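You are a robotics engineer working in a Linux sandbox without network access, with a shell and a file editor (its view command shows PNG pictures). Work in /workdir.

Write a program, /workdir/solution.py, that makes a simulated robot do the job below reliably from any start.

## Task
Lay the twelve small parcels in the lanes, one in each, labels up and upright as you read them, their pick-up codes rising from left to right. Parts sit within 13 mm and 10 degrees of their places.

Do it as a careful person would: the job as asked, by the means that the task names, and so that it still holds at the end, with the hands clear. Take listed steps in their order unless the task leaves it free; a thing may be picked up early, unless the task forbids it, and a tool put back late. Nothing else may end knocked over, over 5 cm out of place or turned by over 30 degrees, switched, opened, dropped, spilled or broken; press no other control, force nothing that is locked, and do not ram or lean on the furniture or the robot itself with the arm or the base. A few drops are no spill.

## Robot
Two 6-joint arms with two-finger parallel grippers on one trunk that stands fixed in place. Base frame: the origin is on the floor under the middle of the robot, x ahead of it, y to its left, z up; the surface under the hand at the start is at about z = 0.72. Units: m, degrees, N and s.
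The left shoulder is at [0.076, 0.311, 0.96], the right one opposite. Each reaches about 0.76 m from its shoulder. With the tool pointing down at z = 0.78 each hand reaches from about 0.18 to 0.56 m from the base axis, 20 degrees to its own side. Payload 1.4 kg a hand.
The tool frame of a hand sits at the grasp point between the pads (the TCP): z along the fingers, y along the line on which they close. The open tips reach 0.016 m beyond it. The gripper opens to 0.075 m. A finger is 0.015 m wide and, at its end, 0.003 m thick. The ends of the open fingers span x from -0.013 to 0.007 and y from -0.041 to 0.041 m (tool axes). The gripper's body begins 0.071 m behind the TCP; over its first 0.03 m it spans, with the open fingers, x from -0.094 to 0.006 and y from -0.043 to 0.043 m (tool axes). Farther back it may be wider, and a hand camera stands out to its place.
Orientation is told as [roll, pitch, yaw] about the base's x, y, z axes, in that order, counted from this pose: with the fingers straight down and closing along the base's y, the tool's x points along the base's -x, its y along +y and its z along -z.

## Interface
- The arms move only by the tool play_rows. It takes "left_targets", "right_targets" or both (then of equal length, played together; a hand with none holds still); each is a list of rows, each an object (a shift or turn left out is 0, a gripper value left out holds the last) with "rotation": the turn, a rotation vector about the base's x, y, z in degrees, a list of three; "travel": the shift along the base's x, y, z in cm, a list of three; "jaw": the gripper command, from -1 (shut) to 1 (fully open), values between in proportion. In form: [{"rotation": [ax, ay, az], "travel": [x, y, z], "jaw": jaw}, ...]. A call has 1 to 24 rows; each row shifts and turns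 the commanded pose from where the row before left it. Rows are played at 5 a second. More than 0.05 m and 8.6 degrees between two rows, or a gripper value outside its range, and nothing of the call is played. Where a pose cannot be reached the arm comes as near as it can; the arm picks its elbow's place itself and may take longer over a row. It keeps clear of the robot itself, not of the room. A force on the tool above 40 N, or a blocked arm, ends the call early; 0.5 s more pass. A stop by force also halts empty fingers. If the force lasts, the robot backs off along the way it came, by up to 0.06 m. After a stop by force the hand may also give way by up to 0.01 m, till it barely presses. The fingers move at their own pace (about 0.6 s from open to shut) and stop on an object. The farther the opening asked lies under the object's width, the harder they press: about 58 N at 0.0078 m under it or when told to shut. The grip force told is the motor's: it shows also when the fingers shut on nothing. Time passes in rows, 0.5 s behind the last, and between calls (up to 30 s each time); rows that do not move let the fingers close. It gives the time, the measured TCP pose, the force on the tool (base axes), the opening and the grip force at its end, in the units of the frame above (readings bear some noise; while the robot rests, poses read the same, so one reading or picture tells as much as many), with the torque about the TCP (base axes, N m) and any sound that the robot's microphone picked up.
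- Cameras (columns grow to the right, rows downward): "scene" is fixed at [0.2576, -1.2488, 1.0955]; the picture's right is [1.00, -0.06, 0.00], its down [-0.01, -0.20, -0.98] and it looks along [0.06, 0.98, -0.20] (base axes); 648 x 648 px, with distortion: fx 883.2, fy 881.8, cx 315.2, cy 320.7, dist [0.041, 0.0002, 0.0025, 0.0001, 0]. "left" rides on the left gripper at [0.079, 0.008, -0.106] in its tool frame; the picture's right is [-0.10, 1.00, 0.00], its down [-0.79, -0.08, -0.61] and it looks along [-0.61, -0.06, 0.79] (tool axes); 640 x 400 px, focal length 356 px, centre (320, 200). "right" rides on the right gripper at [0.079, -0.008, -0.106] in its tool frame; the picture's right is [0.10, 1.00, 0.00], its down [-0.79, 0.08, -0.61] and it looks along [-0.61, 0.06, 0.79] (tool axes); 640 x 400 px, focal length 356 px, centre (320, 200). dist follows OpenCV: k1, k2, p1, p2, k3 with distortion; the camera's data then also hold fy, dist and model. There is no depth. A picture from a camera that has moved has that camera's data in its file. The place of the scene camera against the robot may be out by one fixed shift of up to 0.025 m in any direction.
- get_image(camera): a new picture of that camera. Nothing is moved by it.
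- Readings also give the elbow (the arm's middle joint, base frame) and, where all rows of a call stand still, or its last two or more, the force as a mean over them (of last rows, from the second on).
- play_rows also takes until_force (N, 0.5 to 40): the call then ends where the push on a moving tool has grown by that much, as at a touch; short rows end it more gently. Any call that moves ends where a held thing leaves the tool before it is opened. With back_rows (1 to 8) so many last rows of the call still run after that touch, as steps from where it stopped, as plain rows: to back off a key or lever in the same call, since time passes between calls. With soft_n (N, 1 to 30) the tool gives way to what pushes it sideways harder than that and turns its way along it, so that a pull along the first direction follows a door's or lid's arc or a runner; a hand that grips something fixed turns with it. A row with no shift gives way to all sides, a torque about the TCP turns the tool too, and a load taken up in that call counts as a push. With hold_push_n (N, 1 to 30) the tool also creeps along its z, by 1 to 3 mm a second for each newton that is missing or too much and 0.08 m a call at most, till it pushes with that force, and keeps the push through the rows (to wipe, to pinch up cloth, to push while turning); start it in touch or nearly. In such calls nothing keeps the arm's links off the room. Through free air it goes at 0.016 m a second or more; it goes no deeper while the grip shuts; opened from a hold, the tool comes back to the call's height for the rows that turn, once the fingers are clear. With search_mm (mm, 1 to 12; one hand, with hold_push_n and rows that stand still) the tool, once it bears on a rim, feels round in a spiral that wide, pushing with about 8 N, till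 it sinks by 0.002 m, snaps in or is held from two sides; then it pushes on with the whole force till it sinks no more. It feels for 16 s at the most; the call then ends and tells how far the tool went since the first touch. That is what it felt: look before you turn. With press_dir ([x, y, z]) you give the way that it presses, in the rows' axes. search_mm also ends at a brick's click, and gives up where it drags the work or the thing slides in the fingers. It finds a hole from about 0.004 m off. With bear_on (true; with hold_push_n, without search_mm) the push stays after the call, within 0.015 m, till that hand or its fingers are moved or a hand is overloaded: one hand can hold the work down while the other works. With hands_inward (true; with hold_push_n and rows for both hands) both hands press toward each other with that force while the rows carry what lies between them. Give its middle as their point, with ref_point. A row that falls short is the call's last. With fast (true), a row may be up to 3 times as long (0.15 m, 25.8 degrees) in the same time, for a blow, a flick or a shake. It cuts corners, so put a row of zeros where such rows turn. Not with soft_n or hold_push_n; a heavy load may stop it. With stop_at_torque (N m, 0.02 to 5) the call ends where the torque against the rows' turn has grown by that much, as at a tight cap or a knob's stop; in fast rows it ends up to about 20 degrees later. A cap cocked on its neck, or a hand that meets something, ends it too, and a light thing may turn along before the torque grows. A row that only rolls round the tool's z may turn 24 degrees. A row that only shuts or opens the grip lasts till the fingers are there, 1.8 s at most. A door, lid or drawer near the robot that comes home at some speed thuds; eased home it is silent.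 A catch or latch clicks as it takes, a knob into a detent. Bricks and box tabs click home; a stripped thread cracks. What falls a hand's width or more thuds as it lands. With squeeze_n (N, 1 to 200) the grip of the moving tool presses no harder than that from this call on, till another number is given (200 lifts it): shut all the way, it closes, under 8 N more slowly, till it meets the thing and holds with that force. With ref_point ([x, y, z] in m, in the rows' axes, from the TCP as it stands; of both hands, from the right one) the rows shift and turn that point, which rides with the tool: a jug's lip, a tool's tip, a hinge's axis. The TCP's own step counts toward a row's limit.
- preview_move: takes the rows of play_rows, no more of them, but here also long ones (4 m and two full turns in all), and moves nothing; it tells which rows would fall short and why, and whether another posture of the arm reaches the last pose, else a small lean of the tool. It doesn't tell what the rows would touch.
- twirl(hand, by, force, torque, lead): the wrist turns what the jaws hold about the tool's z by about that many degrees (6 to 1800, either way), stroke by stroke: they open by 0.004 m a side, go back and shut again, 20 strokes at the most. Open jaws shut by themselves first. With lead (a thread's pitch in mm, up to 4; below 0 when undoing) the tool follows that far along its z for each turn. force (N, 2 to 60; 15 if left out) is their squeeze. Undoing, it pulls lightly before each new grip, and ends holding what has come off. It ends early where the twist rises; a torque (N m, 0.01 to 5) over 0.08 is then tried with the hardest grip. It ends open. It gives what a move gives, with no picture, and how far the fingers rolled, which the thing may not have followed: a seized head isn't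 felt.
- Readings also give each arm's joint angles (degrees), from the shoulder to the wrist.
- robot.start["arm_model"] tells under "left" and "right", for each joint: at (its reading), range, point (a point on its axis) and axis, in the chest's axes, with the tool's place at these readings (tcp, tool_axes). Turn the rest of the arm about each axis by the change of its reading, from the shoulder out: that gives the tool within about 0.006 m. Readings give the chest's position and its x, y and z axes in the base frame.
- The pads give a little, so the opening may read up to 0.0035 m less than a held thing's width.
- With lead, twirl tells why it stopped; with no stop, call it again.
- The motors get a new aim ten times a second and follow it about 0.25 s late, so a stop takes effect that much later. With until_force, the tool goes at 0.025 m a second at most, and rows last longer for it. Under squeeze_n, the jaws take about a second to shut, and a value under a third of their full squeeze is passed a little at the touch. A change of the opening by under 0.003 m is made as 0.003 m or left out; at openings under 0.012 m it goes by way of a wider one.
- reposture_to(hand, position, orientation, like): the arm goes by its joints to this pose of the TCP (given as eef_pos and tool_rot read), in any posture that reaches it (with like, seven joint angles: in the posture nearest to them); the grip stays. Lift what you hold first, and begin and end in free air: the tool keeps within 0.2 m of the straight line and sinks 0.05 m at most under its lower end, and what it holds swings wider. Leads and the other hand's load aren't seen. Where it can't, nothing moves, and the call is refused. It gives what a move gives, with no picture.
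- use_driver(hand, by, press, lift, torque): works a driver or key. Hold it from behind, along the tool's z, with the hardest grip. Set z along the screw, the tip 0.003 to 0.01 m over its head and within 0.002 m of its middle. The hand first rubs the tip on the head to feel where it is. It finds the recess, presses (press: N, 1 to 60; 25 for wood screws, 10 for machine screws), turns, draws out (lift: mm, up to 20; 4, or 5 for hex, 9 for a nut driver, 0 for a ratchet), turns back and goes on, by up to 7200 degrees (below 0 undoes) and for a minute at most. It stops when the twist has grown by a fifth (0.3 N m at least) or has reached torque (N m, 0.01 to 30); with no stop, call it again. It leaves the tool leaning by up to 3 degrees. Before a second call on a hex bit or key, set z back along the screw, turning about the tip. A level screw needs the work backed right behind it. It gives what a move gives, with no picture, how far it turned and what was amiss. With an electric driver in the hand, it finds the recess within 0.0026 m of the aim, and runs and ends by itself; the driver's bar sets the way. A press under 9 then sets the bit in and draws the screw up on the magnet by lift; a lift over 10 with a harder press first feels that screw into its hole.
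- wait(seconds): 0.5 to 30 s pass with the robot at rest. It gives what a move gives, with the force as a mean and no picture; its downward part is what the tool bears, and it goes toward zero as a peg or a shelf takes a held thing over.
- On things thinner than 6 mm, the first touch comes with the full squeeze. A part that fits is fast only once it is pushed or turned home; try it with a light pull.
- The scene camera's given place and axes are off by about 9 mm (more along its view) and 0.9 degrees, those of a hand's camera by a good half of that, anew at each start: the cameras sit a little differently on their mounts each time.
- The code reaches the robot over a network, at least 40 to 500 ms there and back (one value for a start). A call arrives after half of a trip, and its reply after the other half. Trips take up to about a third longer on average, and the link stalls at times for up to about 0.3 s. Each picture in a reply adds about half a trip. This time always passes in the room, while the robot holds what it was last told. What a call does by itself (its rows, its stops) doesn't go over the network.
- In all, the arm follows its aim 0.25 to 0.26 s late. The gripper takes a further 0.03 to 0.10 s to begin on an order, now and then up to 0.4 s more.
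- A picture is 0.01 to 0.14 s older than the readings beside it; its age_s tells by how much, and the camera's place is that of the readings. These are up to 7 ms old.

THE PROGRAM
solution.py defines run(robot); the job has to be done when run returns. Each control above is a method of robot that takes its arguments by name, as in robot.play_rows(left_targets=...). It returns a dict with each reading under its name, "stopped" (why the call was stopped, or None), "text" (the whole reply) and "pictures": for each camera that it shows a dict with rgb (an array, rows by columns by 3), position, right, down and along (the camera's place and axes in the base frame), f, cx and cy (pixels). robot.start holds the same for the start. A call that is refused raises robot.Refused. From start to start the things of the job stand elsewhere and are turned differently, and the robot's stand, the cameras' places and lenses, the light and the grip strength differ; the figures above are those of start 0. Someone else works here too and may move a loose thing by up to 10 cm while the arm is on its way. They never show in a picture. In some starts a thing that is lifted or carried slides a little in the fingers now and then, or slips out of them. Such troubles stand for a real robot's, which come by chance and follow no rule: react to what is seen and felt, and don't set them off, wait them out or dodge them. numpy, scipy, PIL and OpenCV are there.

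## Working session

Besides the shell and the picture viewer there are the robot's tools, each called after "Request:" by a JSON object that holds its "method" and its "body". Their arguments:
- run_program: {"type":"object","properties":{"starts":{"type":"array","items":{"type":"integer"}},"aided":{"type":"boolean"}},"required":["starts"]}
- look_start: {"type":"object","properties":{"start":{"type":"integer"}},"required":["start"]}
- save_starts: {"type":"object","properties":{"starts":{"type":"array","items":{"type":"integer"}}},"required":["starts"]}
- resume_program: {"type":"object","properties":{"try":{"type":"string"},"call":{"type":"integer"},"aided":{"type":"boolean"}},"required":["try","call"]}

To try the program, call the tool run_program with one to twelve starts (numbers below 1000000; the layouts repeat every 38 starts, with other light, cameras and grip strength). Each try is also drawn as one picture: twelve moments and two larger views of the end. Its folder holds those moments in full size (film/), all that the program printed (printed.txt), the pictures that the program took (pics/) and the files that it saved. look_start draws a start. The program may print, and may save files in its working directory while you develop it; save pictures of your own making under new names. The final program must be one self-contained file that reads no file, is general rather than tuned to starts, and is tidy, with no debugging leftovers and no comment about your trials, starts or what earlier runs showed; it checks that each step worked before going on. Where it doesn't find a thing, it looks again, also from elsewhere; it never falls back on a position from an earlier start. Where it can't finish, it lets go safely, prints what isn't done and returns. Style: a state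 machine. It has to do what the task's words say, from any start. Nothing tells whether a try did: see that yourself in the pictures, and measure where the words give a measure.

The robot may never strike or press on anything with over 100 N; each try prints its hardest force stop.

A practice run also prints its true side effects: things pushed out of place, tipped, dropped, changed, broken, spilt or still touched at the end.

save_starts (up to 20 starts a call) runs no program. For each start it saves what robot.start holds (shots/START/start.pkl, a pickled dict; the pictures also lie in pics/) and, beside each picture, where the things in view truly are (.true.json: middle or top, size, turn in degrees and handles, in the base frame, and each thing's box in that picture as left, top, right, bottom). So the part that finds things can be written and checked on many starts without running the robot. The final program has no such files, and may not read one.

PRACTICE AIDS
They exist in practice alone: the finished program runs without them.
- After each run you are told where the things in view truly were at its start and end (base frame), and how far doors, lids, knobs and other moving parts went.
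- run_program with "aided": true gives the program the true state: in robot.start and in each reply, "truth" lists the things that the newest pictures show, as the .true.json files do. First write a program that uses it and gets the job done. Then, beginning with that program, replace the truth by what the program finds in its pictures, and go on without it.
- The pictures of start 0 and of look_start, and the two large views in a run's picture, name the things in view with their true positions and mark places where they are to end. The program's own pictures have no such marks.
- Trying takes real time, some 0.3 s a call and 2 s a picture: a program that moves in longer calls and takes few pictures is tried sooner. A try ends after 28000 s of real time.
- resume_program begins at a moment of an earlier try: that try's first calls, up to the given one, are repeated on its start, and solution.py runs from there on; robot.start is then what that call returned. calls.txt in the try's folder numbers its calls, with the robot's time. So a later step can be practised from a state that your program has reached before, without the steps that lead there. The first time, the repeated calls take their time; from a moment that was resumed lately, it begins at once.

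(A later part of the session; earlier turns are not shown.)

```bash
cd /workdir; python3 -c "
import cv2, numpy as np,pickle,os
ss=list(range(12,39))+[45]
for gi in range(2):
    ims=[]
    for s in ss[gi*14:gi*14+14]:
        l=cv2.imread(f'shots/{s}/pics/000_left.png')[::-1,::-1]; r=cv2.imread(f'shots/{s}/pics/000_right.png')[::-1,::-1]
        row=cv2.resize(np.hstack([l,r]),None,fx=.65,fy=.65,interpolation=cv2.INTER_AREA); cv2.putText(row,str(s),(5,30),0,1,(0,255,255),2); ims.append(row)
    cv2.imwrite(f'tmp/n{gi}.png',np.vstack([np.hstack(ims[i:i+2]) for i in range(0,14,2)]))
for s in list(range(39))+[45]:
    d=pickle.load(open(f'shots/{s}/start.pkl','rb'))
    p=d['pictures']
    print(s,d['left_eef_pos'],d['left_tool_rot'],d['right_eef_pos'],d['right_tool_rot'],d['chest position'],p['scene']['position'],p['scene']['rgb'].shape,p['left']['f'],p['right']['f'],p['left']['rgb'].shape,[k for k in p['left'] if k not in ('position','right','down','along','f','cx','cy','age_s','rgb')],d['arm_model']['left']['point'][0])
"
```

```text
0 [0.3307, 0.5184, 0.9424] [0.6, -0.1, 0.1] [0.3497, -0.1844, 0.9434] [0.3, -0.2, -0.1] [-0.0, -0.0, 0.96] [ 0.2576 -1.2488  1.0955] (648, 648, 3) 356.2 356.2 (400, 640, 3) [] [0.06, 0.3, -0.0409]
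1 [0.3055, 0.1293, 1.0089] [0.2, 0.8, -0.2] [0.3058, -0.1346, 1.0116] [-0.1, -0.1, 0.0] [-0.0, 0.0, 0.96] [ 0.1611 -1.1577  1.3129] (648, 648, 3) 356.2 356.2 (400, 640, 3) [] [0.06, 0.3, -0.0409]
2 [0.2675, 0.0592, 0.9984] [0.1, -0.2, 0.0] [0.3571, -0.1662, 0.9438] [0.1, 0.3, 0.0] [-0.0, 0.0, 0.9599] [ 0.2252 -1.231   1.1414] (648, 648, 3) 356.2 356.2 (400, 640, 3) [] [0.06, 0.3, -0.0409]
3 [0.3648, 0.1522, 0.9445] [0.1, -0.1, -0.1] [0.3634, -0.1538, 0.9439] [0.2, 0.1, 0.0] [-0.0001, -0.0001, 0.9602] [ 0.3916 -1.245   1.184 ] (648, 648, 3) 356.2 356.2 (400, 640, 3) [] [0.06, 0.3, -0.0409]
4 [0.2996, 0.4005, 0.9818] [0.7, -0.1, 0.2] [0.2942, -0.2608, 1.0073] [0.2, 0.7, 0.0] [-0.0, -0.0001, 0.9601] [ 0.1737 -1.3293  1.3325] (648, 648, 3) 356.2 356.2 (400, 640, 3) [] [0.06, 0.3, -0.0409]
5 [0.2566, 0.094, 1.0101] [0.1, -0.1, -0.1] [0.2535, -0.1003, 1.0147] [0.0, 0.1, 0.0] [-0.0, -0.0001, 0.9602] [ 0.0215 -0.7786  1.2691] (648, 648, 3) 356.2 356.2 (400, 640, 3) [] [0.06, 0.3, -0.0409]
6 [0.3653, 0.1521, 0.9445] [0.1, -0.3, -0.1] [0.3295, -0.2184, 0.975] [0.3, -0.2, -0.2] [-0.0001, -0.0, 0.96] [-0.0084 -0.7931  1.2204] (648, 648, 3) 356.2 356.2 (400, 640, 3) [] [0.06, 0.3, -0.0409]
7 [0.3556, 0.174, 0.944] [0.3, -0.3, -0.1] [0.3479, -0.1872, 0.9696] [-0.1, -0.1, 0.0] [-0.0, 0.0, 0.9601] [ 0.5585 -0.8066  1.2911] (648, 648, 3) 356.2 356.2 (400, 640, 3) [] [0.06, 0.3, -0.0409]
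8 [0.3164, 0.1035, 0.9442] [-0.1, 0.1, -0.2] [0.3592, -0.1612, 0.9437] [0.2, 0.2, 0.1] [0.0001, -0.0001, 0.96] [ 0.4803 -1.2534  1.1817] (648, 648, 3) 356.2 356.2 (400, 640, 3) [] [0.06, 0.3, -0.0409]
9 [0.3493, 0.4967, 0.9434] [0.8, -0.1, 0.1] [0.302, -0.1409, 0.9964] [0.0, 0.2, 0.0] [-0.0, -0.0001, 0.9601] [ 0.1044 -0.8424  1.2256] (648, 648, 3) 356.2 356.2 (400, 640, 3) [] [0.06, 0.3, -0.0409]
10 [0.362, 0.1578, 0.9445] [-0.3, -0.2, -0.1] [0.3126, -0.1154, 0.9438] [0.3, 0.0, -0.1] [0.0001, -0.0001, 0.96] [ 0.2466 -1.1943  1.2017] (648, 648, 3) 356.2 356.2 (400, 640, 3) [] [0.06, 0.3, -0.0409]
11 [0.3149, 0.114, 0.9928] [-0.4, -0.4, 0.0] [0.3244, -0.2249, 0.944] [0.2, 0.0, -0.2] [-0.0001, -0.0001, 0.9601] [ 0.6085 -0.8658  1.2276] (648, 648, 3) 356.2 356.2 (400, 640, 3) [] [0.06, 0.3, -0.0409]
12 [0.3157, 0.1052, 0.9647] [-0.2, 0.2, -0.2] [0.3047, -0.1362, 1.0074] [0.3, -0.1, 0.0] [0.0, -0.0, 0.9602] [ 0.392  -0.8762  1.2476] (648, 648, 3) 356.2 356.2 (400, 640, 3) [] [0.06, 0.3, -0.0409]
13 [0.3652, 0.151, 0.9442] [0.1, -0.1, -0.1] [0.3532, -0.1753, 0.9438] [0.0, 0.2, -0.1] [0.0, -0.0, 0.96] [ 0.5975 -0.8695  1.1366] (648, 648, 3) 356.2 356.2 (400, 640, 3) [] [0.06, 0.3, -0.0409]
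14 [0.2977, 0.1533, 0.9793] [0.1, -0.3, 0.0] [0.3253, -0.0756, 0.9436] [-0.2, -0.1, 0.0] [-0.0001, 0.0, 0.9601] [ 0.5511 -0.7991  1.1536] (648, 648, 3) 356.2 356.2 (400, 640, 3) [] [0.06, 0.3, -0.0409]
15 [0.3686, 0.1448, 0.9435] [0.2, -0.1, 0.1] [0.2918, -0.1619, 0.9837] [0.3, 0.0, -0.1] [-0.0001, -0.0001, 0.96] [ 0.327  -0.867   1.2057] (648, 648, 3) 356.2 356.2 (400, 640, 3) [] [0.06, 0.3, -0.0409]
16 [0.3287, 0.219, 0.9893] [-0.1, 0.0, 0.0] [0.2635, -0.0634, 1.0053] [-0.5, 0.6, 0.1] [-0.0, 0.0002, 0.96] [ 0.2845 -0.8538  1.0402] (648, 648, 3) 356.2 356.2 (400, 640, 3) [] [0.06, 0.3, -0.0409]
17 [0.3117, 0.1181, 0.9646] [-0.3, 0.0, -0.1] [0.354, -0.1734, 0.9437] [0.1, 0.2, 0.0] [0.0001, 0.0001, 0.96] [ 0.4824 -0.9211  1.0541] (648, 648, 3) 356.2 356.2 (400, 640, 3) [] [0.06, 0.3, -0.0409]
18 [0.3444, 0.1915, 0.9444] [-0.5, 0.0, -0.1] [0.3061, -0.1307, 1.0076] [-0.5, 0.3, 0.2] [0.0001, 0.0001, 0.9599] [ 0.116  -0.7863  1.0843] (648, 648, 3) 356.2 356.2 (400, 640, 3) [] [0.06, 0.3, -0.0409]
19 [0.3485, 0.1851, 0.9439] [0.0, 0.2, 0.0] [0.3119, -0.1156, 0.9439] [0.1, 0.3, 0.2] [0.0001, -0.0003, 0.9599] [ 0.1836 -1.5401  1.4835] (648, 648, 3) 356.2 356.2 (400, 640, 3) [] [0.06, 0.3, -0.0409]
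20 [0.2617, 0.0738, 0.9837] [-0.3, 0.2, -0.2] [0.3055, -0.2489, 0.9702] [0.2, 0.3, -0.1] [0.0001, 0.0, 0.96] [-0.0114 -0.8689  1.1185] (648, 648, 3) 356.2 356.2 (400, 640, 3) [] [0.06, 0.3, -0.0409]
21 [0.3597, 0.1599, 0.9433] [-0.1, 0.4, 0.0] [0.3492, -0.1872, 0.9438] [0.3, -0.3, -0.2] [0.0001, -0.0, 0.9599] [ 0.3944 -0.8741  1.0441] (648, 648, 3) 356.2 356.2 (400, 640, 3) [] [0.06, 0.3, -0.0409]
22 [0.3673, 0.4633, 0.9441] [0.8, -0.2, 0.0] [0.3869, -0.312, 0.9434] [0.2, -0.1, 0.3] [0.0001, 0.0, 0.9601] [ 0.2509 -1.3111  1.224 ] (648, 648, 3) 356.2 356.2 (400, 640, 3) [] [0.06, 0.3, -0.0409]
23 [0.3224, 0.0917, 0.944] [-0.2, -0.3, -0.1] [0.3156, -0.2379, 1.0122] [0.3, -0.1, -0.2] [0.0, -0.0001, 0.96] [ 0.1278 -0.9195  1.1268] (648, 648, 3) 356.2 356.2 (400, 640, 3) [] [0.06, 0.3, -0.0409]
24 [0.3255, 0.0721, 0.9444] [-0.1, 0.0, -0.2] [0.3382, -0.2043, 0.9834] [0.2, 0.0, -0.2] [0.0002, 0.0, 0.96] [ 0.2998 -1.2275  1.1476] (648, 648, 3) 356.2 356.2 (400, 640, 3) [] [0.06, 0.3, -0.0409]
25 [0.315, 0.1096, 0.9718] [-0.4, -0.1, -0.2] [0.2924, -0.1614, 1.0099] [0.2, 0.0, -0.1] [0.0001, -0.0001, 0.96] [ 0.1066 -0.7735  1.2309] (648, 648, 3) 356.2 356.2 (400, 640, 3) [] [0.06, 0.3, -0.0409]
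26 [0.2817, 0.1767, 0.996] [-0.3, 0.3, -0.2] [0.2712, -0.0349, 0.9438] [0.1, -0.2, 0.0] [0.0001, -0.0, 0.9598] [ 0.2554 -1.1256  1.3066] (648, 648, 3) 356.2 356.2 (400, 640, 3) [] [0.06, 0.3, -0.0409]
27 [0.298, 0.1499, 0.9665] [-0.2, 0.2, 0.1] [0.322, -0.0847, 0.9438] [0.0, 0.2, 0.0] [-0.0001, -0.0, 0.9601] [ 0.3408 -1.5984  1.3016] (648, 648, 3) 356.2 356.2 (400, 640, 3) [] [0.06, 0.3, -0.0409]
28 [0.3234, 0.0743, 0.9443] [0.2, 0.5, -0.2] [0.2922, -0.2649, 0.9672] [0.3, 0.0, -0.1] [0.0001, -0.0, 0.9602] [ 0.212  -1.633   1.5232] (648, 648, 3) 356.2 356.2 (400, 640, 3) [] [0.06, 0.3, -0.0409]
29 [0.3072, 0.2463, 1.0108] [-0.5, 0.1, -0.2] [0.2718, -0.0308, 0.9438] [0.0, -0.1, 0.0] [0.0001, -0.0, 0.9599] [ 0.069  -0.7777  1.1621] (648, 648, 3) 356.2 356.2 (400, 640, 3) [] [0.06, 0.3, -0.0409]
30 [0.2885, 0.423, 1.0114] [0.6, -0.1, 0.2] [0.3263, -0.2227, 0.9931] [0.3, -0.2, -0.2] [0.0001, -0.0, 0.9601] [ 0.5563 -0.8958  1.1648] (648, 648, 3) 356.2 356.2 (400, 640, 3) [] [0.06, 0.3, -0.0409]
31 [0.2697, 0.0436, 0.9693] [-0.4, -0.1, -0.1] [0.2791, -0.1824, 1.0064] [0.1, 0.3, -0.1] [0.0002, 0.0001, 0.96] [ 0.4127 -0.8948  1.2   ] (648, 648, 3) 356.2 356.2 (400, 640, 3) [] [0.06, 0.3, -0.0409]
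32 [0.3339, 0.2629, 0.9846] [0.2, 0.3, 0.0] [0.3242, -0.0771, 0.9439] [0.2, 0.1, 0.0] [-0.0001, 0.0001, 0.96] [ 0.2937 -0.8107  1.1993] (648, 648, 3) 356.2 356.2 (400, 640, 3) [] [0.06, 0.3, -0.0409]
33 [0.3024, 0.5526, 0.9436] [0.7, -0.1, 0.1] [0.3134, -0.1146, 0.9443] [0.3, -0.1, 0.0] [-0.0001, 0.0001, 0.96] [ 0.4805 -0.8044  1.1311] (648, 648, 3) 356.2 356.2 (400, 640, 3) [] [0.06, 0.3, -0.0409]
34 [0.2853, 0.1741, 1.0092] [0.1, -0.1, 0.0] [0.2666, -0.0596, 1.0066] [-0.1, -0.1, 0.0] [0.0, 0.0001, 0.9599] [ 0.4848 -0.7814  1.2351] (648, 648, 3) 356.2 356.2 (400, 640, 3) [] [0.06, 0.3, -0.0409]
35 [0.3057, 0.1333, 1.001] [-0.3, 0.2, 0.0] [0.3117, -0.1175, 0.996] [0.2, 0.2, 0.2] [-0.0001, -0.0001, 0.9601] [ 0.0353 -0.7406  1.286 ] (648, 648, 3) 356.2 356.2 (400, 640, 3) [] [0.06, 0.3, -0.0409]
36 [0.3655, 0.1476, 0.9439] [-0.1, 0.4, 0.0] [0.3151, -0.1092, 0.9751] [0.2, 0.0, 0.0] [-0.0001, 0.0, 0.96] [ 0.4362 -1.1704  1.3768] (648, 648, 3) 356.2 356.2 (400, 640, 3) [] [0.06, 0.3, -0.0409]
37 [0.3031, 0.1415, 0.9795] [0.1, -0.1, 0.0] [0.2521, -0.105, 1.0133] [0.3, 0.0, -0.1] [-0.0, 0.0001, 0.96] [ 0.5718 -0.8088  1.2477] (648, 648, 3) 356.2 356.2 (400, 640, 3) [] [0.06, 0.3, -0.0409]
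38 [0.3039, 0.138, 0.9845] [0.3, 0.1, -0.1] [0.2939, -0.1599, 1.0148] [0.4, -0.2, -0.2] [0.0001, 0.0001, 0.9598] [ 0.3503 -0.8946  1.1183] (648, 648, 3) 356.2 356.2 (400, 640, 3) [] [0.06, 0.3, -0.0409]
45 [0.3099, 0.1252, 1.0016] [-0.2, 0.1, 0.0] [0.3116, -0.1175, 0.944] [0.3, 0.0, 0.1] [-0.0, 0.0, 0.9601] [ 0.0171 -0.8256  1.0477] (648, 648, 3) 356.2 356.2 (400, 640, 3) [] [0.06, 0.3, -0.0409]
```

View /workdir/tmp/n0.png

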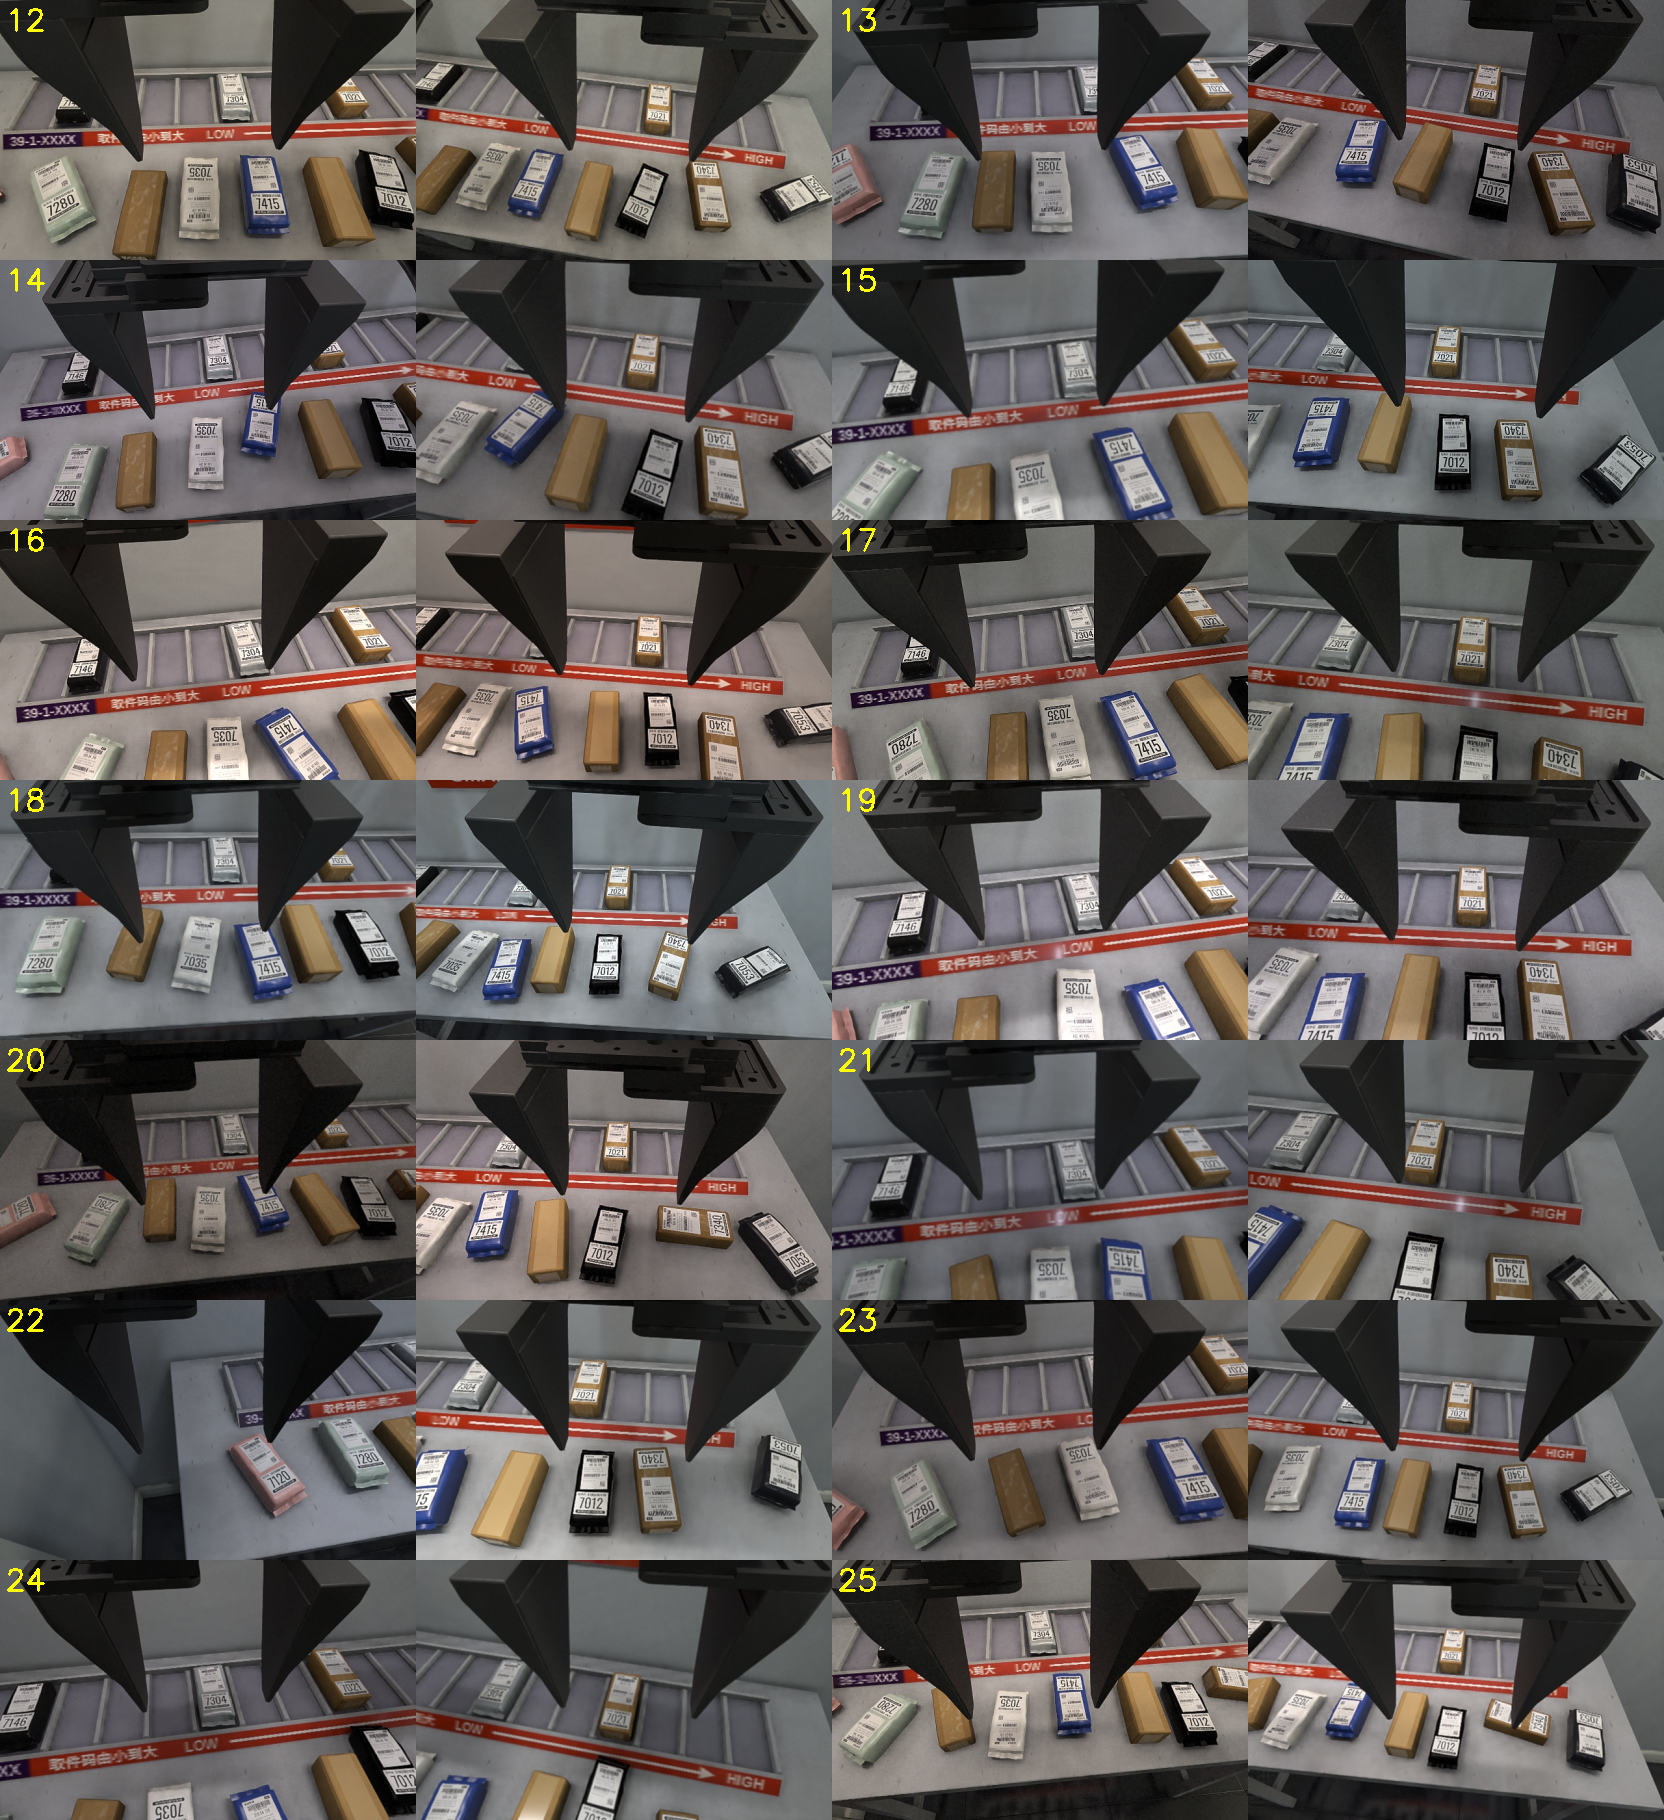

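```bash
cd /workdir; python3 -c "
import json
for s in (7,9,24,26,27,28,35,45):
    t=json.load(open(f'shots/{s}/pics/000_scene.true.json'))['things']
    print(s)
    print('  '+' | '.join('%.3f %.3f %d'%(x['centre'][0],x['centre'][1],x['yaw']) for x in sorted([x for x in t if x['name']=='small parcel'],key=lambda x:(x['foot_top_z'][0]>0.725,-x['centre'][1]))))
    print('  ',[ (x['name'],x['centre']) for x in t if x['name']!='small parcel'], set(x['foot_top_z'][0] for x in t if 'foot_top_z' in x))
"
```

```text
7
  0.387 0.439 51 | 0.391 0.324 92 | 0.358 0.233 101 | 0.403 0.142 -87 | 0.370 0.059 -99 | 0.394 -0.028 89 | 0.356 -0.138 67 | 0.388 -0.238 96 | 0.365 -0.351 57 | 0.570 0.372 -92 | 0.570 0.086 -90 | 0.570 -0.130 -90
   [] {0.72, 0.732}
9
  0.432 0.437 5 | 0.444 0.273 -90 | 0.407 0.184 78 | 0.471 0.074 -68 | 0.403 -0.042 -86 | 0.422 -0.116 88 | 0.424 -0.192 -96 | 0.402 -0.301 91 | 0.415 -0.446 -149 | 0.620 0.324 -90 | 0.620 0.036 -90 | 0.620 -0.180 -90
   [('door lever', [0.239, 0.822, 1.021])] {0.72, 0.732}
24
  0.245 0.452 160 | 0.266 0.315 -70 | 0.271 0.208 79 | 0.274 0.114 90 | 0.254 0.007 -83 | 0.277 -0.105 87 | 0.319 -0.183 -95 | 0.266 -0.289 93 | 0.247 -0.398 -11 | 0.470 0.324 -90 | 0.470 0.036 -90 | 0.470 -0.180 -90
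   [] {0.72, 0.732}
26
  0.377 0.588 131 | 0.379 0.463 97 | 0.396 0.374 88 | 0.364 0.300 89 | 0.357 0.169 -93 | 0.389 0.071 92 | 0.367 -0.008 -89 | 0.392 -0.156 83 | 0.377 -0.290 -116 | 0.570 0.474 -90 | 0.570 0.186 -90 | 0.570 -0.030 -90
   [] {0.72, 0.732}
27
  0.314 0.560 -152 | 0.324 0.403 130 | 0.333 0.291 93 | 0.335 0.209 90 | 0.332 0.105 -97 | 0.315 0.020 89 | 0.321 -0.132 29 | 0.354 -0.251 93 | 0.318 -0.362 -144 | 0.520 0.424 -90 | 0.520 0.136 -90 | 0.520 -0.080 -90
   [] {0.72, 0.732}
28
  0.283 0.415 -116 | 0.271 0.263 -115 | 0.259 0.144 83 | 0.264 0.063 93 | 0.286 -0.072 96 | 0.268 -0.150 88 | 0.317 -0.234 -74 | 0.273 -0.336 100 | 0.269 -0.500 -2 | 0.470 0.274 -90 | 0.470 -0.014 -90 | 0.470 -0.230 -90
   [] {0.72, 0.732}
35
  0.304 0.480 -153 | 0.279 0.356 -90 | 0.281 0.258 69 | 0.291 0.127 71 | 0.282 0.031 -94 | 0.287 -0.048 92 | 0.567 -0.115 180 | 0.289 -0.127 -90 | 0.300 -0.223 94 | 0.275 -0.329 -107 | 0.470 0.374 -90 | 0.470 0.086 -90
   [] {0.72, 0.732}
45
  0.387 0.439 51 | 0.391 0.324 92 | 0.358 0.233 101 | 0.403 0.142 -87 | 0.370 0.059 -99 | 0.394 -0.028 89 | 0.356 -0.138 67 | 0.388 -0.238 96 | 0.365 -0.351 57 | 0.570 0.372 -92 | 0.570 0.086 -90 | 0.570 -0.130 -90
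   [] {0.72, 0.732}
```

View /workdir/tmp/n1.png

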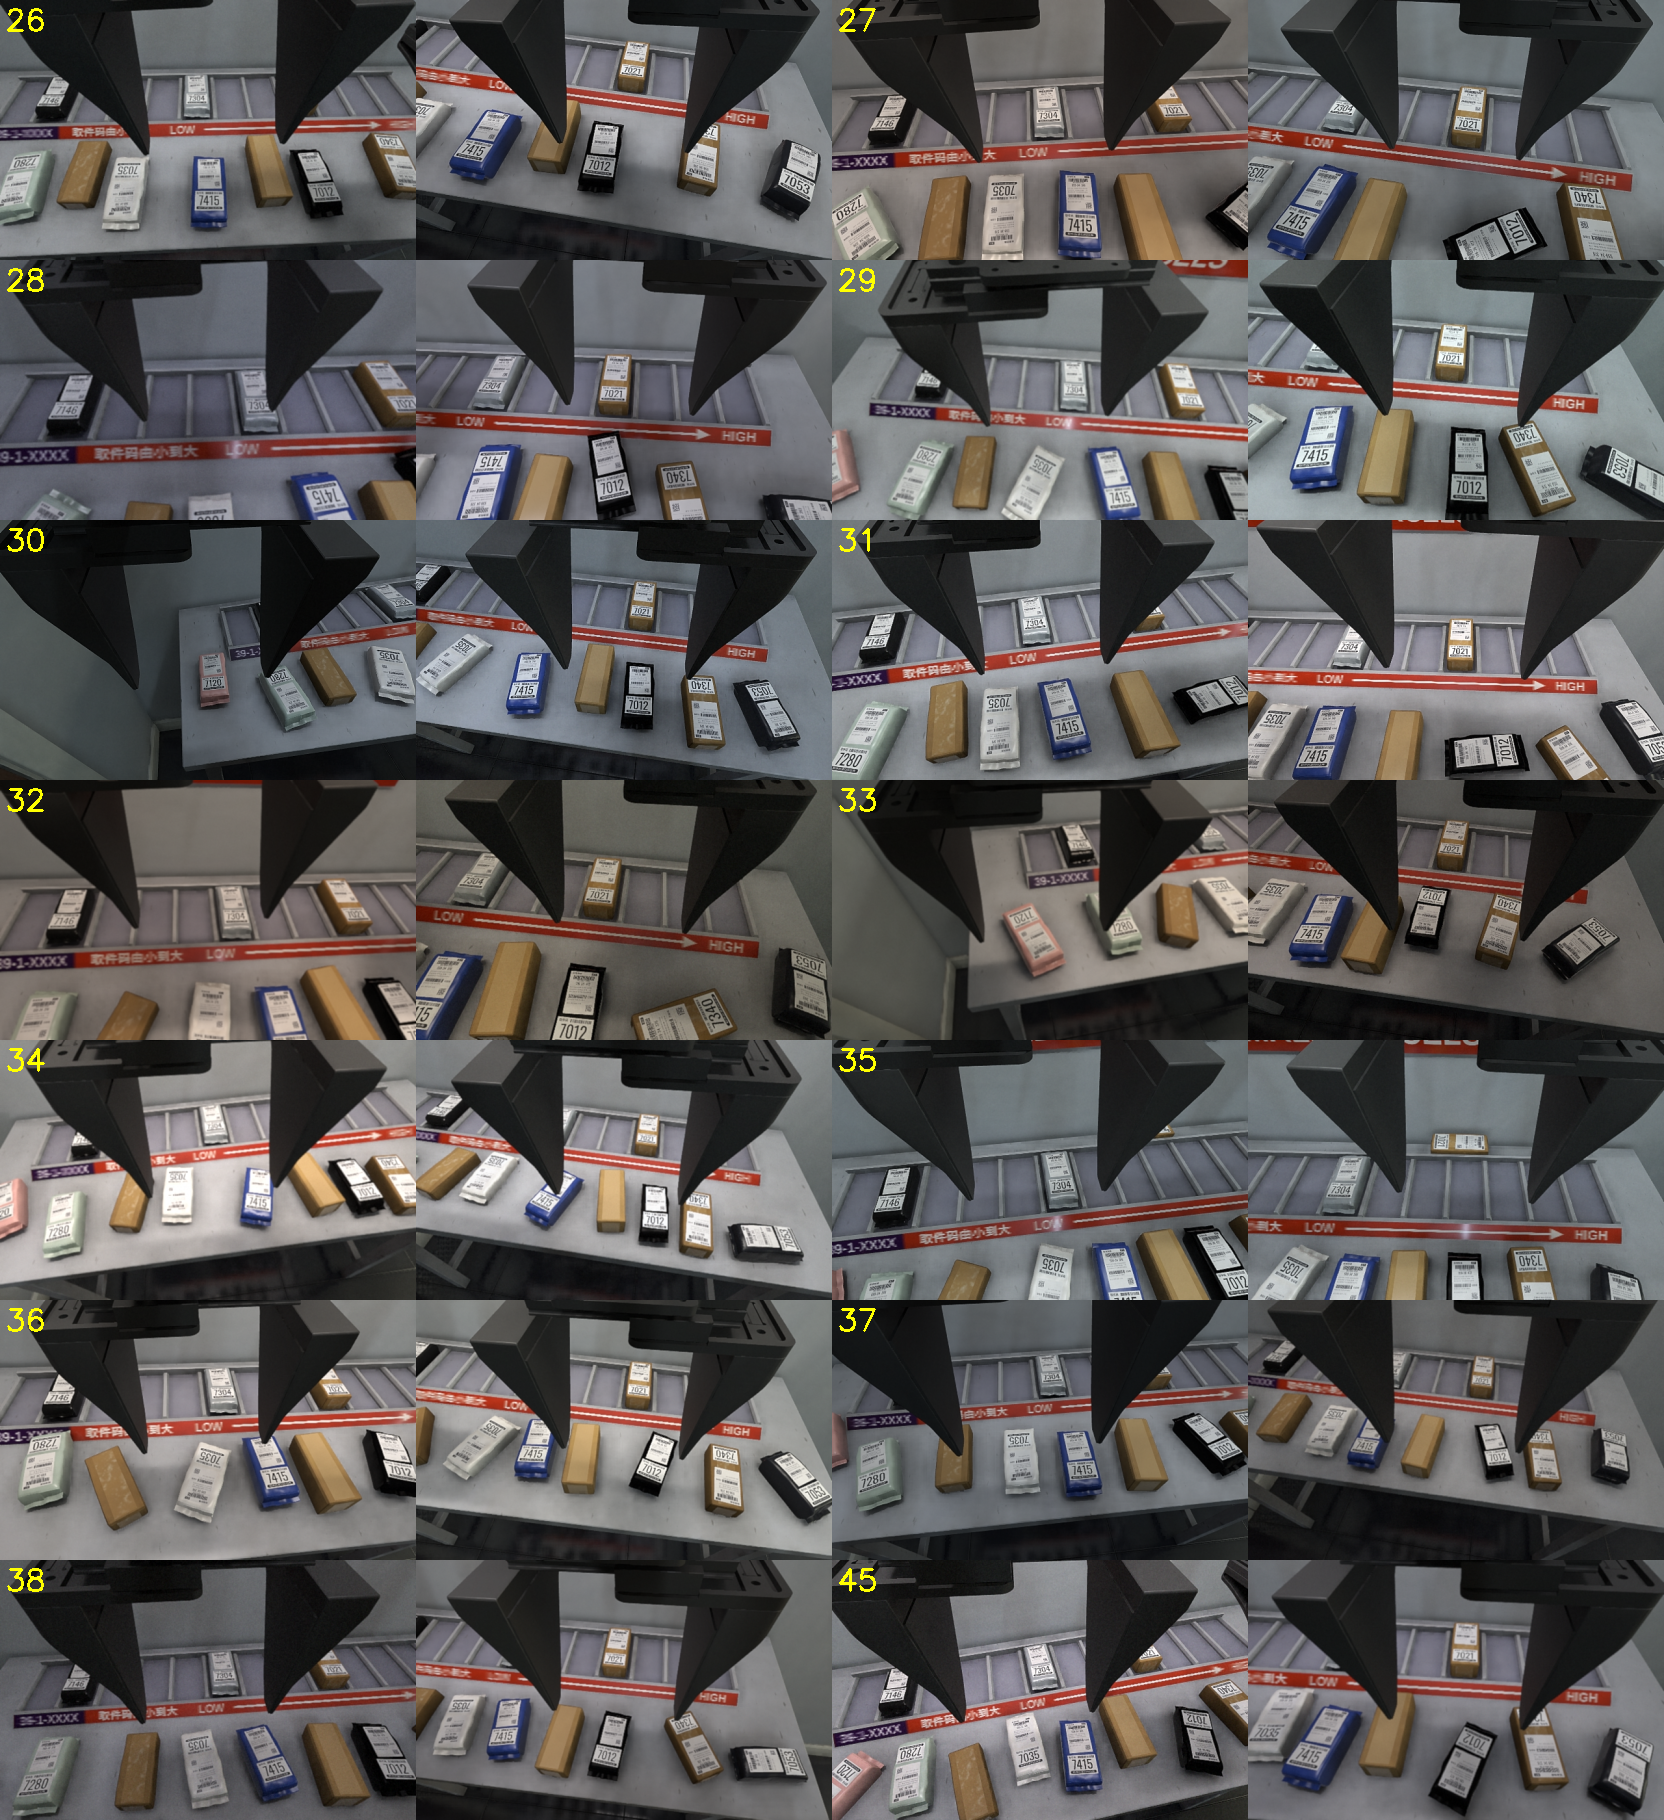

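```bash
cd /workdir; cat > solution.py <<'EOF'
import numpy as np, time, os, pickle, sys
def run(robot):
    print(os.getcwd(), os.listdir('.'), sys.version, os.cpu_count())
    print([k for k in robot.start], [m for m in dir(robot) if not m.startswith('_')])
    print(robot.start.get('truth'))
    def show(tag, r, t0):
        print('==', tag, 'real %.2f' % (time.time()-t0), list(r.keys()), list(r.get('pictures', {}).keys()))
        print(r['text'])
    t0=time.time(); r = robot.play_rows(right_targets=[{'travel':[0,0,-1]}]*4); show('down4', r, t0)
    t0=time.time(); r = robot.play_rows(right_targets=[{'travel':[0,0,0]}]*2); show('still', r, t0)
    t0=time.time(); r = robot.play_rows(right_targets=[{'travel':[0,0,0]}]*2); show('still', r, t0)
    t0=time.time(); r = robot.play_rows(right_targets=[{'travel':[0,0,1]}]*4); show('up4', r, t0)
    t0=time.time(); r = robot.get_image(camera='right'); show('img', r, t0)
    t0=time.time(); r = robot.wait(seconds=0.5); show('wait', r, t0)
    t0=time.time(); r = robot.preview_move(right_targets=[{'travel':[30,0,0]}]); show('preview', r, t0)
    t0=time.time(); r = robot.play_rows(right_targets=[{'rotation':[0,-7,0]}]*4); show('pitch', r, t0)
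    t0=time.time(); r = robot.play_rows(right_targets=[{'rotation':[0,0,8]}]*5); show('yaw', r, t0)
    t0=time.time(); r = robot.reposture_to(hand='right', position=[0.35,-0.2,0.9], orientation=[0,0,0]); show('repost', r, t0)
    t0=time.time(); r = robot.play_rows(right_targets=[{'jaw':0}]); show('jaw0', r, t0)
    t0=time.time(); r = robot.play_rows(right_targets=[{'jaw':-1}]); show('jaw-1', r, t0)
    t0=time.time(); r = robot.get_image(camera='right'); show('img', r, t0)
    t0=time.process_time(); a=np.random.rand(1000,1000); [a@a for _ in range(10)]; print('matmul', time.process_time()-t0)
    open('saved.txt','w').write('x')
EOF
```

```text
(no output)
```

Request:
{"method": "run_program", "body": {"starts": [7], "aided": true}}

```text
start 7: the program ran to its end; ended at 15 s after 13 calls; force stops 0; side effects: none; picture: runs/004_start7/film.png
truly, at the start (base frame, m): small parcel middle [0.356, -0.138, 0.737], turned 67.0 degrees; small parcel middle [0.57, -0.13, 0.75], turned -90.0 degrees; small parcel middle [0.403, 0.142, 0.734], turned -87.0 degrees; small parcel middle [0.365, -0.351, 0.741], turned 57.0 degrees; small parcel middle [0.358, 0.233, 0.735], turned 101.0 degrees; small parcel middle [0.387, 0.439, 0.738], turned 51.0 degrees; small parcel middle [0.57, 0.372, 0.747], turned -92.0 degrees; small parcel middle [0.394, -0.028, 0.741], turned 89.0 degrees; small parcel middle [0.391, 0.324, 0.739], turned 92.0 degrees; small parcel middle [0.57, 0.086, 0.746], turned -90.0 degrees; small parcel middle [0.388, -0.238, 0.737], turned 96.0 degrees; small parcel middle [0.37, 0.059, 0.739], turned -99.0 degrees
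truly, at the end (base frame, m): small parcel middle [0.356, -0.138, 0.737], turned 67.0 degrees; small parcel middle [0.57, -0.13, 0.75], turned -90.0 degrees; small parcel middle [0.403, 0.142, 0.734], turned -87.0 degrees; small parcel middle [0.365, -0.351, 0.741], turned 57.0 degrees; small parcel middle [0.358, 0.233, 0.735], turned 101.0 degrees; small parcel middle [0.387, 0.439, 0.738], turned 51.0 degrees; small parcel middle [0.57, 0.372, 0.747], turned -92.0 degrees; small parcel middle [0.394, -0.028, 0.741], turned 89.0 degrees; small parcel middle [0.391, 0.324, 0.739], turned 92.0 degrees; small parcel middle [0.57, 0.086, 0.746], turned -90.0 degrees; small parcel middle [0.388, -0.238, 0.737], turned 96.0 degrees; small parcel middle [0.37, 0.059, 0.739], turned -99.0 degrees
rce', 'right_wrist_torque', 'right_finger_gap', 'right_gripper_force', 'right_joint angles', 'right_elbow', "right joints allow a turn about the tool's z of", 'chest position', 'chest axes', 'truth', 'pictures'] []
t: 13.8
left_eef_pos: [0.3556, 0.174, 0.944]
left_tool_rot: [0.3, -0.3, -0.1]
left_contact_force: [-0.4, -0.6, -0.5]
left_mean force: [-0.15, -0.14, -0.11]
left_wrist_torque: [0.03, 0.03, -0.01]
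left_finger_gap: 0.0751
left_gripper_force: 0.1
left_joint angles: [20.6, 20.0, 0.0, 89.1, 70.7, 90.4, 20.5]
left_elbow: [0.1629, 0.2609, 1.2079]
right_eef_pos: [0.3493, -0.1993, 0.8999]
right_tool_rot: [0.2, -0.1, 0.2]
right_contact_force: [0.1, 0.2, -0.7]
right_mean force: [-0.58, -0.13, -0.24]
right_wrist_torque: [0.02, -0.02, 0.02]
right_finger_gap: 0.0381
right_gripper_force: 0.1
right_joint angles: [16.7, 18.8, 0.0, 100.9, 60.1, 89.8, 16.6]
right_elbow: [0.1611, -0.27, 1.21]
right joints allow a turn about the tool's z of: [100.0, -140.0]
chest position: [-0.0, 0.0, 0.9601]
chest axes: [[1.0, 0.0, 0.0], [0.0, 1.0, 0.0], [0.0, 0.0, 1.0]]
== jaw-1 real 0.93 ['stopped', 'text', 't', 'left_eef_pos', 'left_tool_rot', 'left_contact_force', 'left_mean force', 'left_wrist_torque', 'left_finger_gap', 'left_gripper_force', 'left_joint angles', 'left_elbow', 'right_eef_pos', 'right_tool_rot', 'right_contact_force', 'right_mean force', 'right_wrist_torque', 'right_finger_gap', 'right_gripper_force', 'right_joint angles', 'right_elbow', "right joints allow a turn about the tool's z of", 'chest position', 'chest axes', 'truth', 'pictures'] []
t: 14.9
left_eef_pos: [0.3556, 0.174, 0.944]
left_tool_rot: [0.3, -0.3, -0.1]
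left_contact_force: [-0.3, 0.3, 0.3]
left_mean force: [0.24, 0.12, -0.12]
left_wrist_torque: [-0.04, 0.01, 0.0]
left_finger_gap: 0.0751
left_gripper_force: 0.0
left_joint angles: [20.6, 20.0, 0.0, 89.1, 70.7, 90.4, 20.5]
left_elbow: [0.1629, 0.2609, 1.2079]
right_eef_pos: [0.3494, -0.1993, 0.8999]
right_tool_rot: [0.2, -0.1, 0.2]
right_contact_force: [0.1, -0.1, 0.1]
right_mean force: [0.04, 0.39, -0.12]
right_wrist_torque: [0.0, -0.01, 0.0]
right_finger_gap: 0.0
right_gripper_force: 41.4
right_joint angles: [16.7, 18.8, 0.0, 100.9, 60.1, 89.8, 16.5]
right_elbow: [0.1611, -0.27, 1.21]
right joints allow a turn about the tool's z of: [100.0, -140.0]
chest position: [-0.0, 0.0, 0.9601]
chest axes: [[1.0, 0.0, 0.0], [0.0, 1.0, 0.0], [0.0, 0.0, 1.0]]
== img real 0.95 ['stopped', 'text', 'taken', 'truth', 'pictures'] ['right']
taken
matmul 0.318074051
```

```bash
cd /workdir; find runs/004_start7 -type f; cat runs/004_start7/calls.txt; head -c 600 runs/004_start7/printed.txt; echo; grep -E '^==|^t:|^right_(eef|tool|cont|joint|fing)|^right joints' runs/004_start7/printed.txt | cut -c1-150 | sed -e "s/\['stopped.*//" ; grep -A12 '== preview' runs/004_start7/printed.txt | cut -c1-600;  grep -A30 '== down4' runs/004_start7/printed.txt | cut -c1-700 | head -30
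```

```text
runs/004_start7/film/05_6s.png
runs/004_start7/film/01_0s.png
runs/004_start7/film/03_6s.png
runs/004_start7/film/10_15s.png
runs/004_start7/film/09_11s.png
runs/004_start7/film/02_6s.png
runs/004_start7/film/08_11s.png
runs/004_start7/film/04_6s.png
runs/004_start7/film/00_0s.png
runs/004_start7/film/07_11s.png
runs/004_start7/film/06_11s.png
runs/004_start7/film/11_15s.png
runs/004_start7/calls.txt
runs/004_start7/solution.py
runs/004_start7/printed.txt
runs/004_start7/saved.txt
runs/004_start7/pics/015_right.json
runs/004_start7/pics/000_scene.png
runs/004_start7/pics/000_left.json
runs/004_start7/pics/015_right.png
runs/004_start7/pics/000_left.png
runs/004_start7/pics/000_scene.json
runs/004_start7/pics/000_right.png
runs/004_start7/pics/006_right.json
runs/004_start7/pics/006_right.png
runs/004_start7/pics/000_right.json
runs/004_start7/film.png
1 1.5 s play_rows
2 2.7 s play_rows
3 3.9 s play_rows
4 5.6 s play_rows
5 5.8 s get_image
6 7.3 s wait
7 7.6 s preview_move
8 9.2 s play_rows
9 11.0 s play_rows
10 12.3 s reposture_to
11 13.8 s play_rows
12 14.9 s play_rows
13 15.2 s get_image
/workdir/runs/004_start7 ['.link', 'solution.py', 'printed.txt', 'pics'] 3.13.15 (main, Aug  5 2026, 12:25:43) [GCC 15.3.0] 2
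['stopped', 'text', 't', 'left_eef_pos', 'left_tool_rot', 'left_contact_force', 'left_wrist_torque', 'left_finger_gap', 'left_gripper_force', 'left_joint angles', 'left_elbow', 'right_eef_pos', 'right_tool_rot', 'right_contact_force', 'right_wrist_torque', 'right_finger_gap', 'right_gripper_force', 'right_joint angles', 'right_elbow', 'chest position', 'chest axes', 'truth', 'pictures', 'arm_model'] ['Refused', 'start']
[{'name': 'small parcel', 'centre': [0.356, -0.138
== down4 real 1.21 
t: 1.5
right_eef_pos: [0.3489, -0.1864, 0.9313]
right_tool_rot: [0.0, -0.3, 0.0]
right_contact_force: [1.1, 0.1, 0.9]
right_finger_gap: 0.0751
right_joint angles: [18.9, 18.0, 0.0, 94.8, 67.0, 90.1, 18.8]
right joints allow a turn about the tool's z of: [100.0, -140.0]
== still real 1.00 
t: 2.7
right_eef_pos: [0.3484, -0.1862, 0.931]
right_tool_rot: [0.0, -0.2, 0.1]
right_contact_force: [-0.4, 0.1, -0.8]
right_finger_gap: 0.0751
right_joint angles: [19.0, 18.0, 0.0, 94.8, 67.0, 90.1, 18.9]
right joints allow a turn about the tool's z of: [100.0, -140.0]
== still real 0.95 
t: 3.9
right_eef_pos: [0.3484, -0.1862, 0.931]
right_tool_rot: [0.0, -0.2, 0.1]
right_contact_force: [-0.2, -1.1, -0.1]
right_finger_gap: 0.0751
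right_joint angles: [19.0, 18.0, 0.0, 94.8, 67.0, 90.1, 18.9]
right joints allow a turn about the tool's z of: [100.0, -140.0]
== up4 real 1.37 
t: 5.6
right_eef_pos: [0.3468, -0.1866, 0.9674]
right_tool_rot: [-0.2, 0.2, 0.1]
right_contact_force: [-0.2, -0.6, -0.2]
right_finger_gap: 0.0751
right_joint angles: [19.0, 17.3, 0.0, 87.5, 75.4, 90.1, 18.9]
right joints allow a turn about the tool's z of: [100.0, -140.0]
== img real 1.43 
== wait real 0.96 
t: 7.3
right_eef_pos: [0.347, -0.1865, 0.9674]
right_tool_rot: [-0.1, 0.2, 0.1]
right_contact_force: [0.6, 0.2, -0.6]
right_finger_gap: 0.0751
right_joint angles: [19.0, 17.3, 0.0, 87.5, 75.4, 90.1, 18.9]
== preview real 0.37 
== pitch real 1.23 
t: 9.2
right_eef_pos: [0.3474, -0.1863, 0.9698]
right_tool_rot: [-0.2, -27.9, 0.4]
right_contact_force: [1.7, -0.4, 0.0]
right_finger_gap: 0.0751
right_joint angles: [24.7, -6.5, 0.0, 114.4, 46.4, 101.3, 21.8]
right joints allow a turn about the tool's z of: [100.0, -150.0]
== yaw real 1.11 
t: 11.0
right_eef_pos: [0.3465, -0.1861, 0.9695]
right_tool_rot: [-0.3, -28.1, 39.9]
right_contact_force: [-0.3, 0.4, -1.7]
right_finger_gap: 0.0751
right_joint angles: [19.3, -7.4, 0.0, 115.4, 45.4, 80.7, -18.4]
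right joints allow a turn about the tool's z of: [140.0, -100.0]
== repost real 1.74 
t: 12.3
right_eef_pos: [0.3487, -0.1997, 0.8991]
right_tool_rot: [0.1, 0.0, 0.1]
right_contact_force: [-0.6, -1.1, 1.1]
right_finger_gap: 0.0751
right_joint angles: [16.7, 18.8, 0.0, 101.2, 60.0, 89.9, 16.7]
== jaw0 real 0.92 
t: 13.8
right_eef_pos: [0.3493, -0.1993, 0.8999]
right_tool_rot: [0.2, -0.1, 0.2]
right_contact_force: [0.1, 0.2, -0.7]
right_finger_gap: 0.0381
right_joint angles: [16.7, 18.8, 0.0, 100.9, 60.1, 89.8, 16.6]
right joints allow a turn about the tool's z of: [100.0, -140.0]
== jaw-1 real 0.93 
t: 14.9
right_eef_pos: [0.3494, -0.1993, 0.8999]
right_tool_rot: [0.2, -0.1, 0.2]
right_contact_force: [0.1, -0.1, 0.1]
right_finger_gap: 0.0
right_joint angles: [16.7, 18.8, 0.0, 100.9, 60.1, 89.8, 16.5]
right joints allow a turn about the tool's z of: [100.0, -140.0]
== img real 0.95 
== preview real 0.37 ['stopped', 'text', 'right hand would fall short', 'truth', 'pictures'] []
right hand would fall short: row 1 (row 1: joint 4 at its end (1 is at the shoulder); short by 0.205 m and 0.0 degrees; no clear posture reaches the last pose from here)
== pitch real 1.23 ['stopped', 'text', 't', 'left_eef_pos', 'left_tool_rot', 'left_contact_force', 'left_wrist_torque', 'left_finger_gap', 'left_gripper_force', 'left_joint angles', 'left_elbow', 'right_eef_pos', 'right_tool_rot', 'right_contact_force', 'right_wrist_torque', 'right_finger_gap', 'right_gripper_force', 'right_joint angles', 'right_elbow', "right joints allow a turn about the tool's z of", 'chest position', 'chest axes', 'truth', 'pictures'] []
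t: 9.2
left_eef_pos: [0.3556, 0.174, 0.944]
left_tool_rot: [0.3, -0.3, -0.1]
left_contact_force: [0.7, 0.2, -0.2]
left_wrist_torque: [0.01, 0.0, -0.01]
left_finger_gap: 0.0751
left_gripper_force: 0.1
left_joint angles: [20.6, 20.0, 0.0, 89.1, 70.7, 90.4, 20.5]
left_elbow: [0.1629, 0.2609, 1.2079]
right_eef_pos: [0.3474, -0.1863, 0.9698]
== down4 real 1.21 ['stopped', 'text', 't', 'left_eef_pos', 'left_tool_rot', 'left_contact_force', 'left_wrist_torque', 'left_finger_gap', 'left_gripper_force', 'left_joint angles', 'left_elbow', 'right_eef_pos', 'right_tool_rot', 'right_contact_force', 'right_wrist_torque', 'right_finger_gap', 'right_gripper_force', 'right_joint angles', 'right_elbow', "right joints allow a turn about the tool's z of", 'chest position', 'chest axes', 'truth', 'pictures'] []
t: 1.5
left_eef_pos: [0.3556, 0.1741, 0.944]
left_tool_rot: [0.3, -0.3, -0.1]
left_contact_force: [-1.6, 0.6, 0.0]
left_wrist_torque: [0.01, -0.05, 0.01]
left_finger_gap: 0.0751
left_gripper_force: 0.1
left_joint angles: [20.6, 20.0, 0.0, 89.1, 70.7, 90.4, 20.5]
left_elbow: [0.1629, 0.2609, 1.2079]
right_eef_pos: [0.3489, -0.1864, 0.9313]
right_tool_rot: [0.0, -0.3, 0.0]
right_contact_force: [1.1, 0.1, 0.9]
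right_wrist_torque: [-0.04, 0.02, 0.0]
right_finger_gap: 0.0751
right_gripper_force: 0.1
right_joint angles: [18.9, 18.0, 0.0, 94.8, 67.0, 90.1, 18.8]
right_elbow: [0.156, -0.267, 1.2109]
right joints allow a turn about the tool's z of: [100.0, -140.0]
chest position: [-0.0, 0.0, 0.9601]
chest axes: [[1.0, 0.0, 0.0], [0.0, 1.0, 0.0], [0.0, 0.0, 1.0]]
== still real 1.00 ['stopped', 'text', 't', 'left_eef_pos', 'left_tool_rot', 'left_contact_force', 'left_mean force', 'left_wrist_torque', 'left_finger_gap', 'left_gripper_force', 'left_joint angles', 'left_elbow', 'right_eef_pos', 'right_tool_rot', 'right_contact_force', 'right_mean force', 'right_wrist_torque', 'right_finger_gap', 'right_gripper_force', 'right_joint angles', 'right_elbow', "right joints allow a turn about the tool's z of", 'chest position', 'chest axes', 'truth', 'pictures'] []
t: 2.7
left_eef_pos: [0.3556, 0.1741, 0.944]
left_tool_rot: [0.3, -0.3, -0.1]
left_contact_force: [-0.4, -0.1, 0.0]
left_mean force: [-0.12, 0.09, 0.06]
left_wrist_torque: [0.04, -0.01, -0.01]
left_finger_gap: 0.0751
left_gripper_force: 0.1
```

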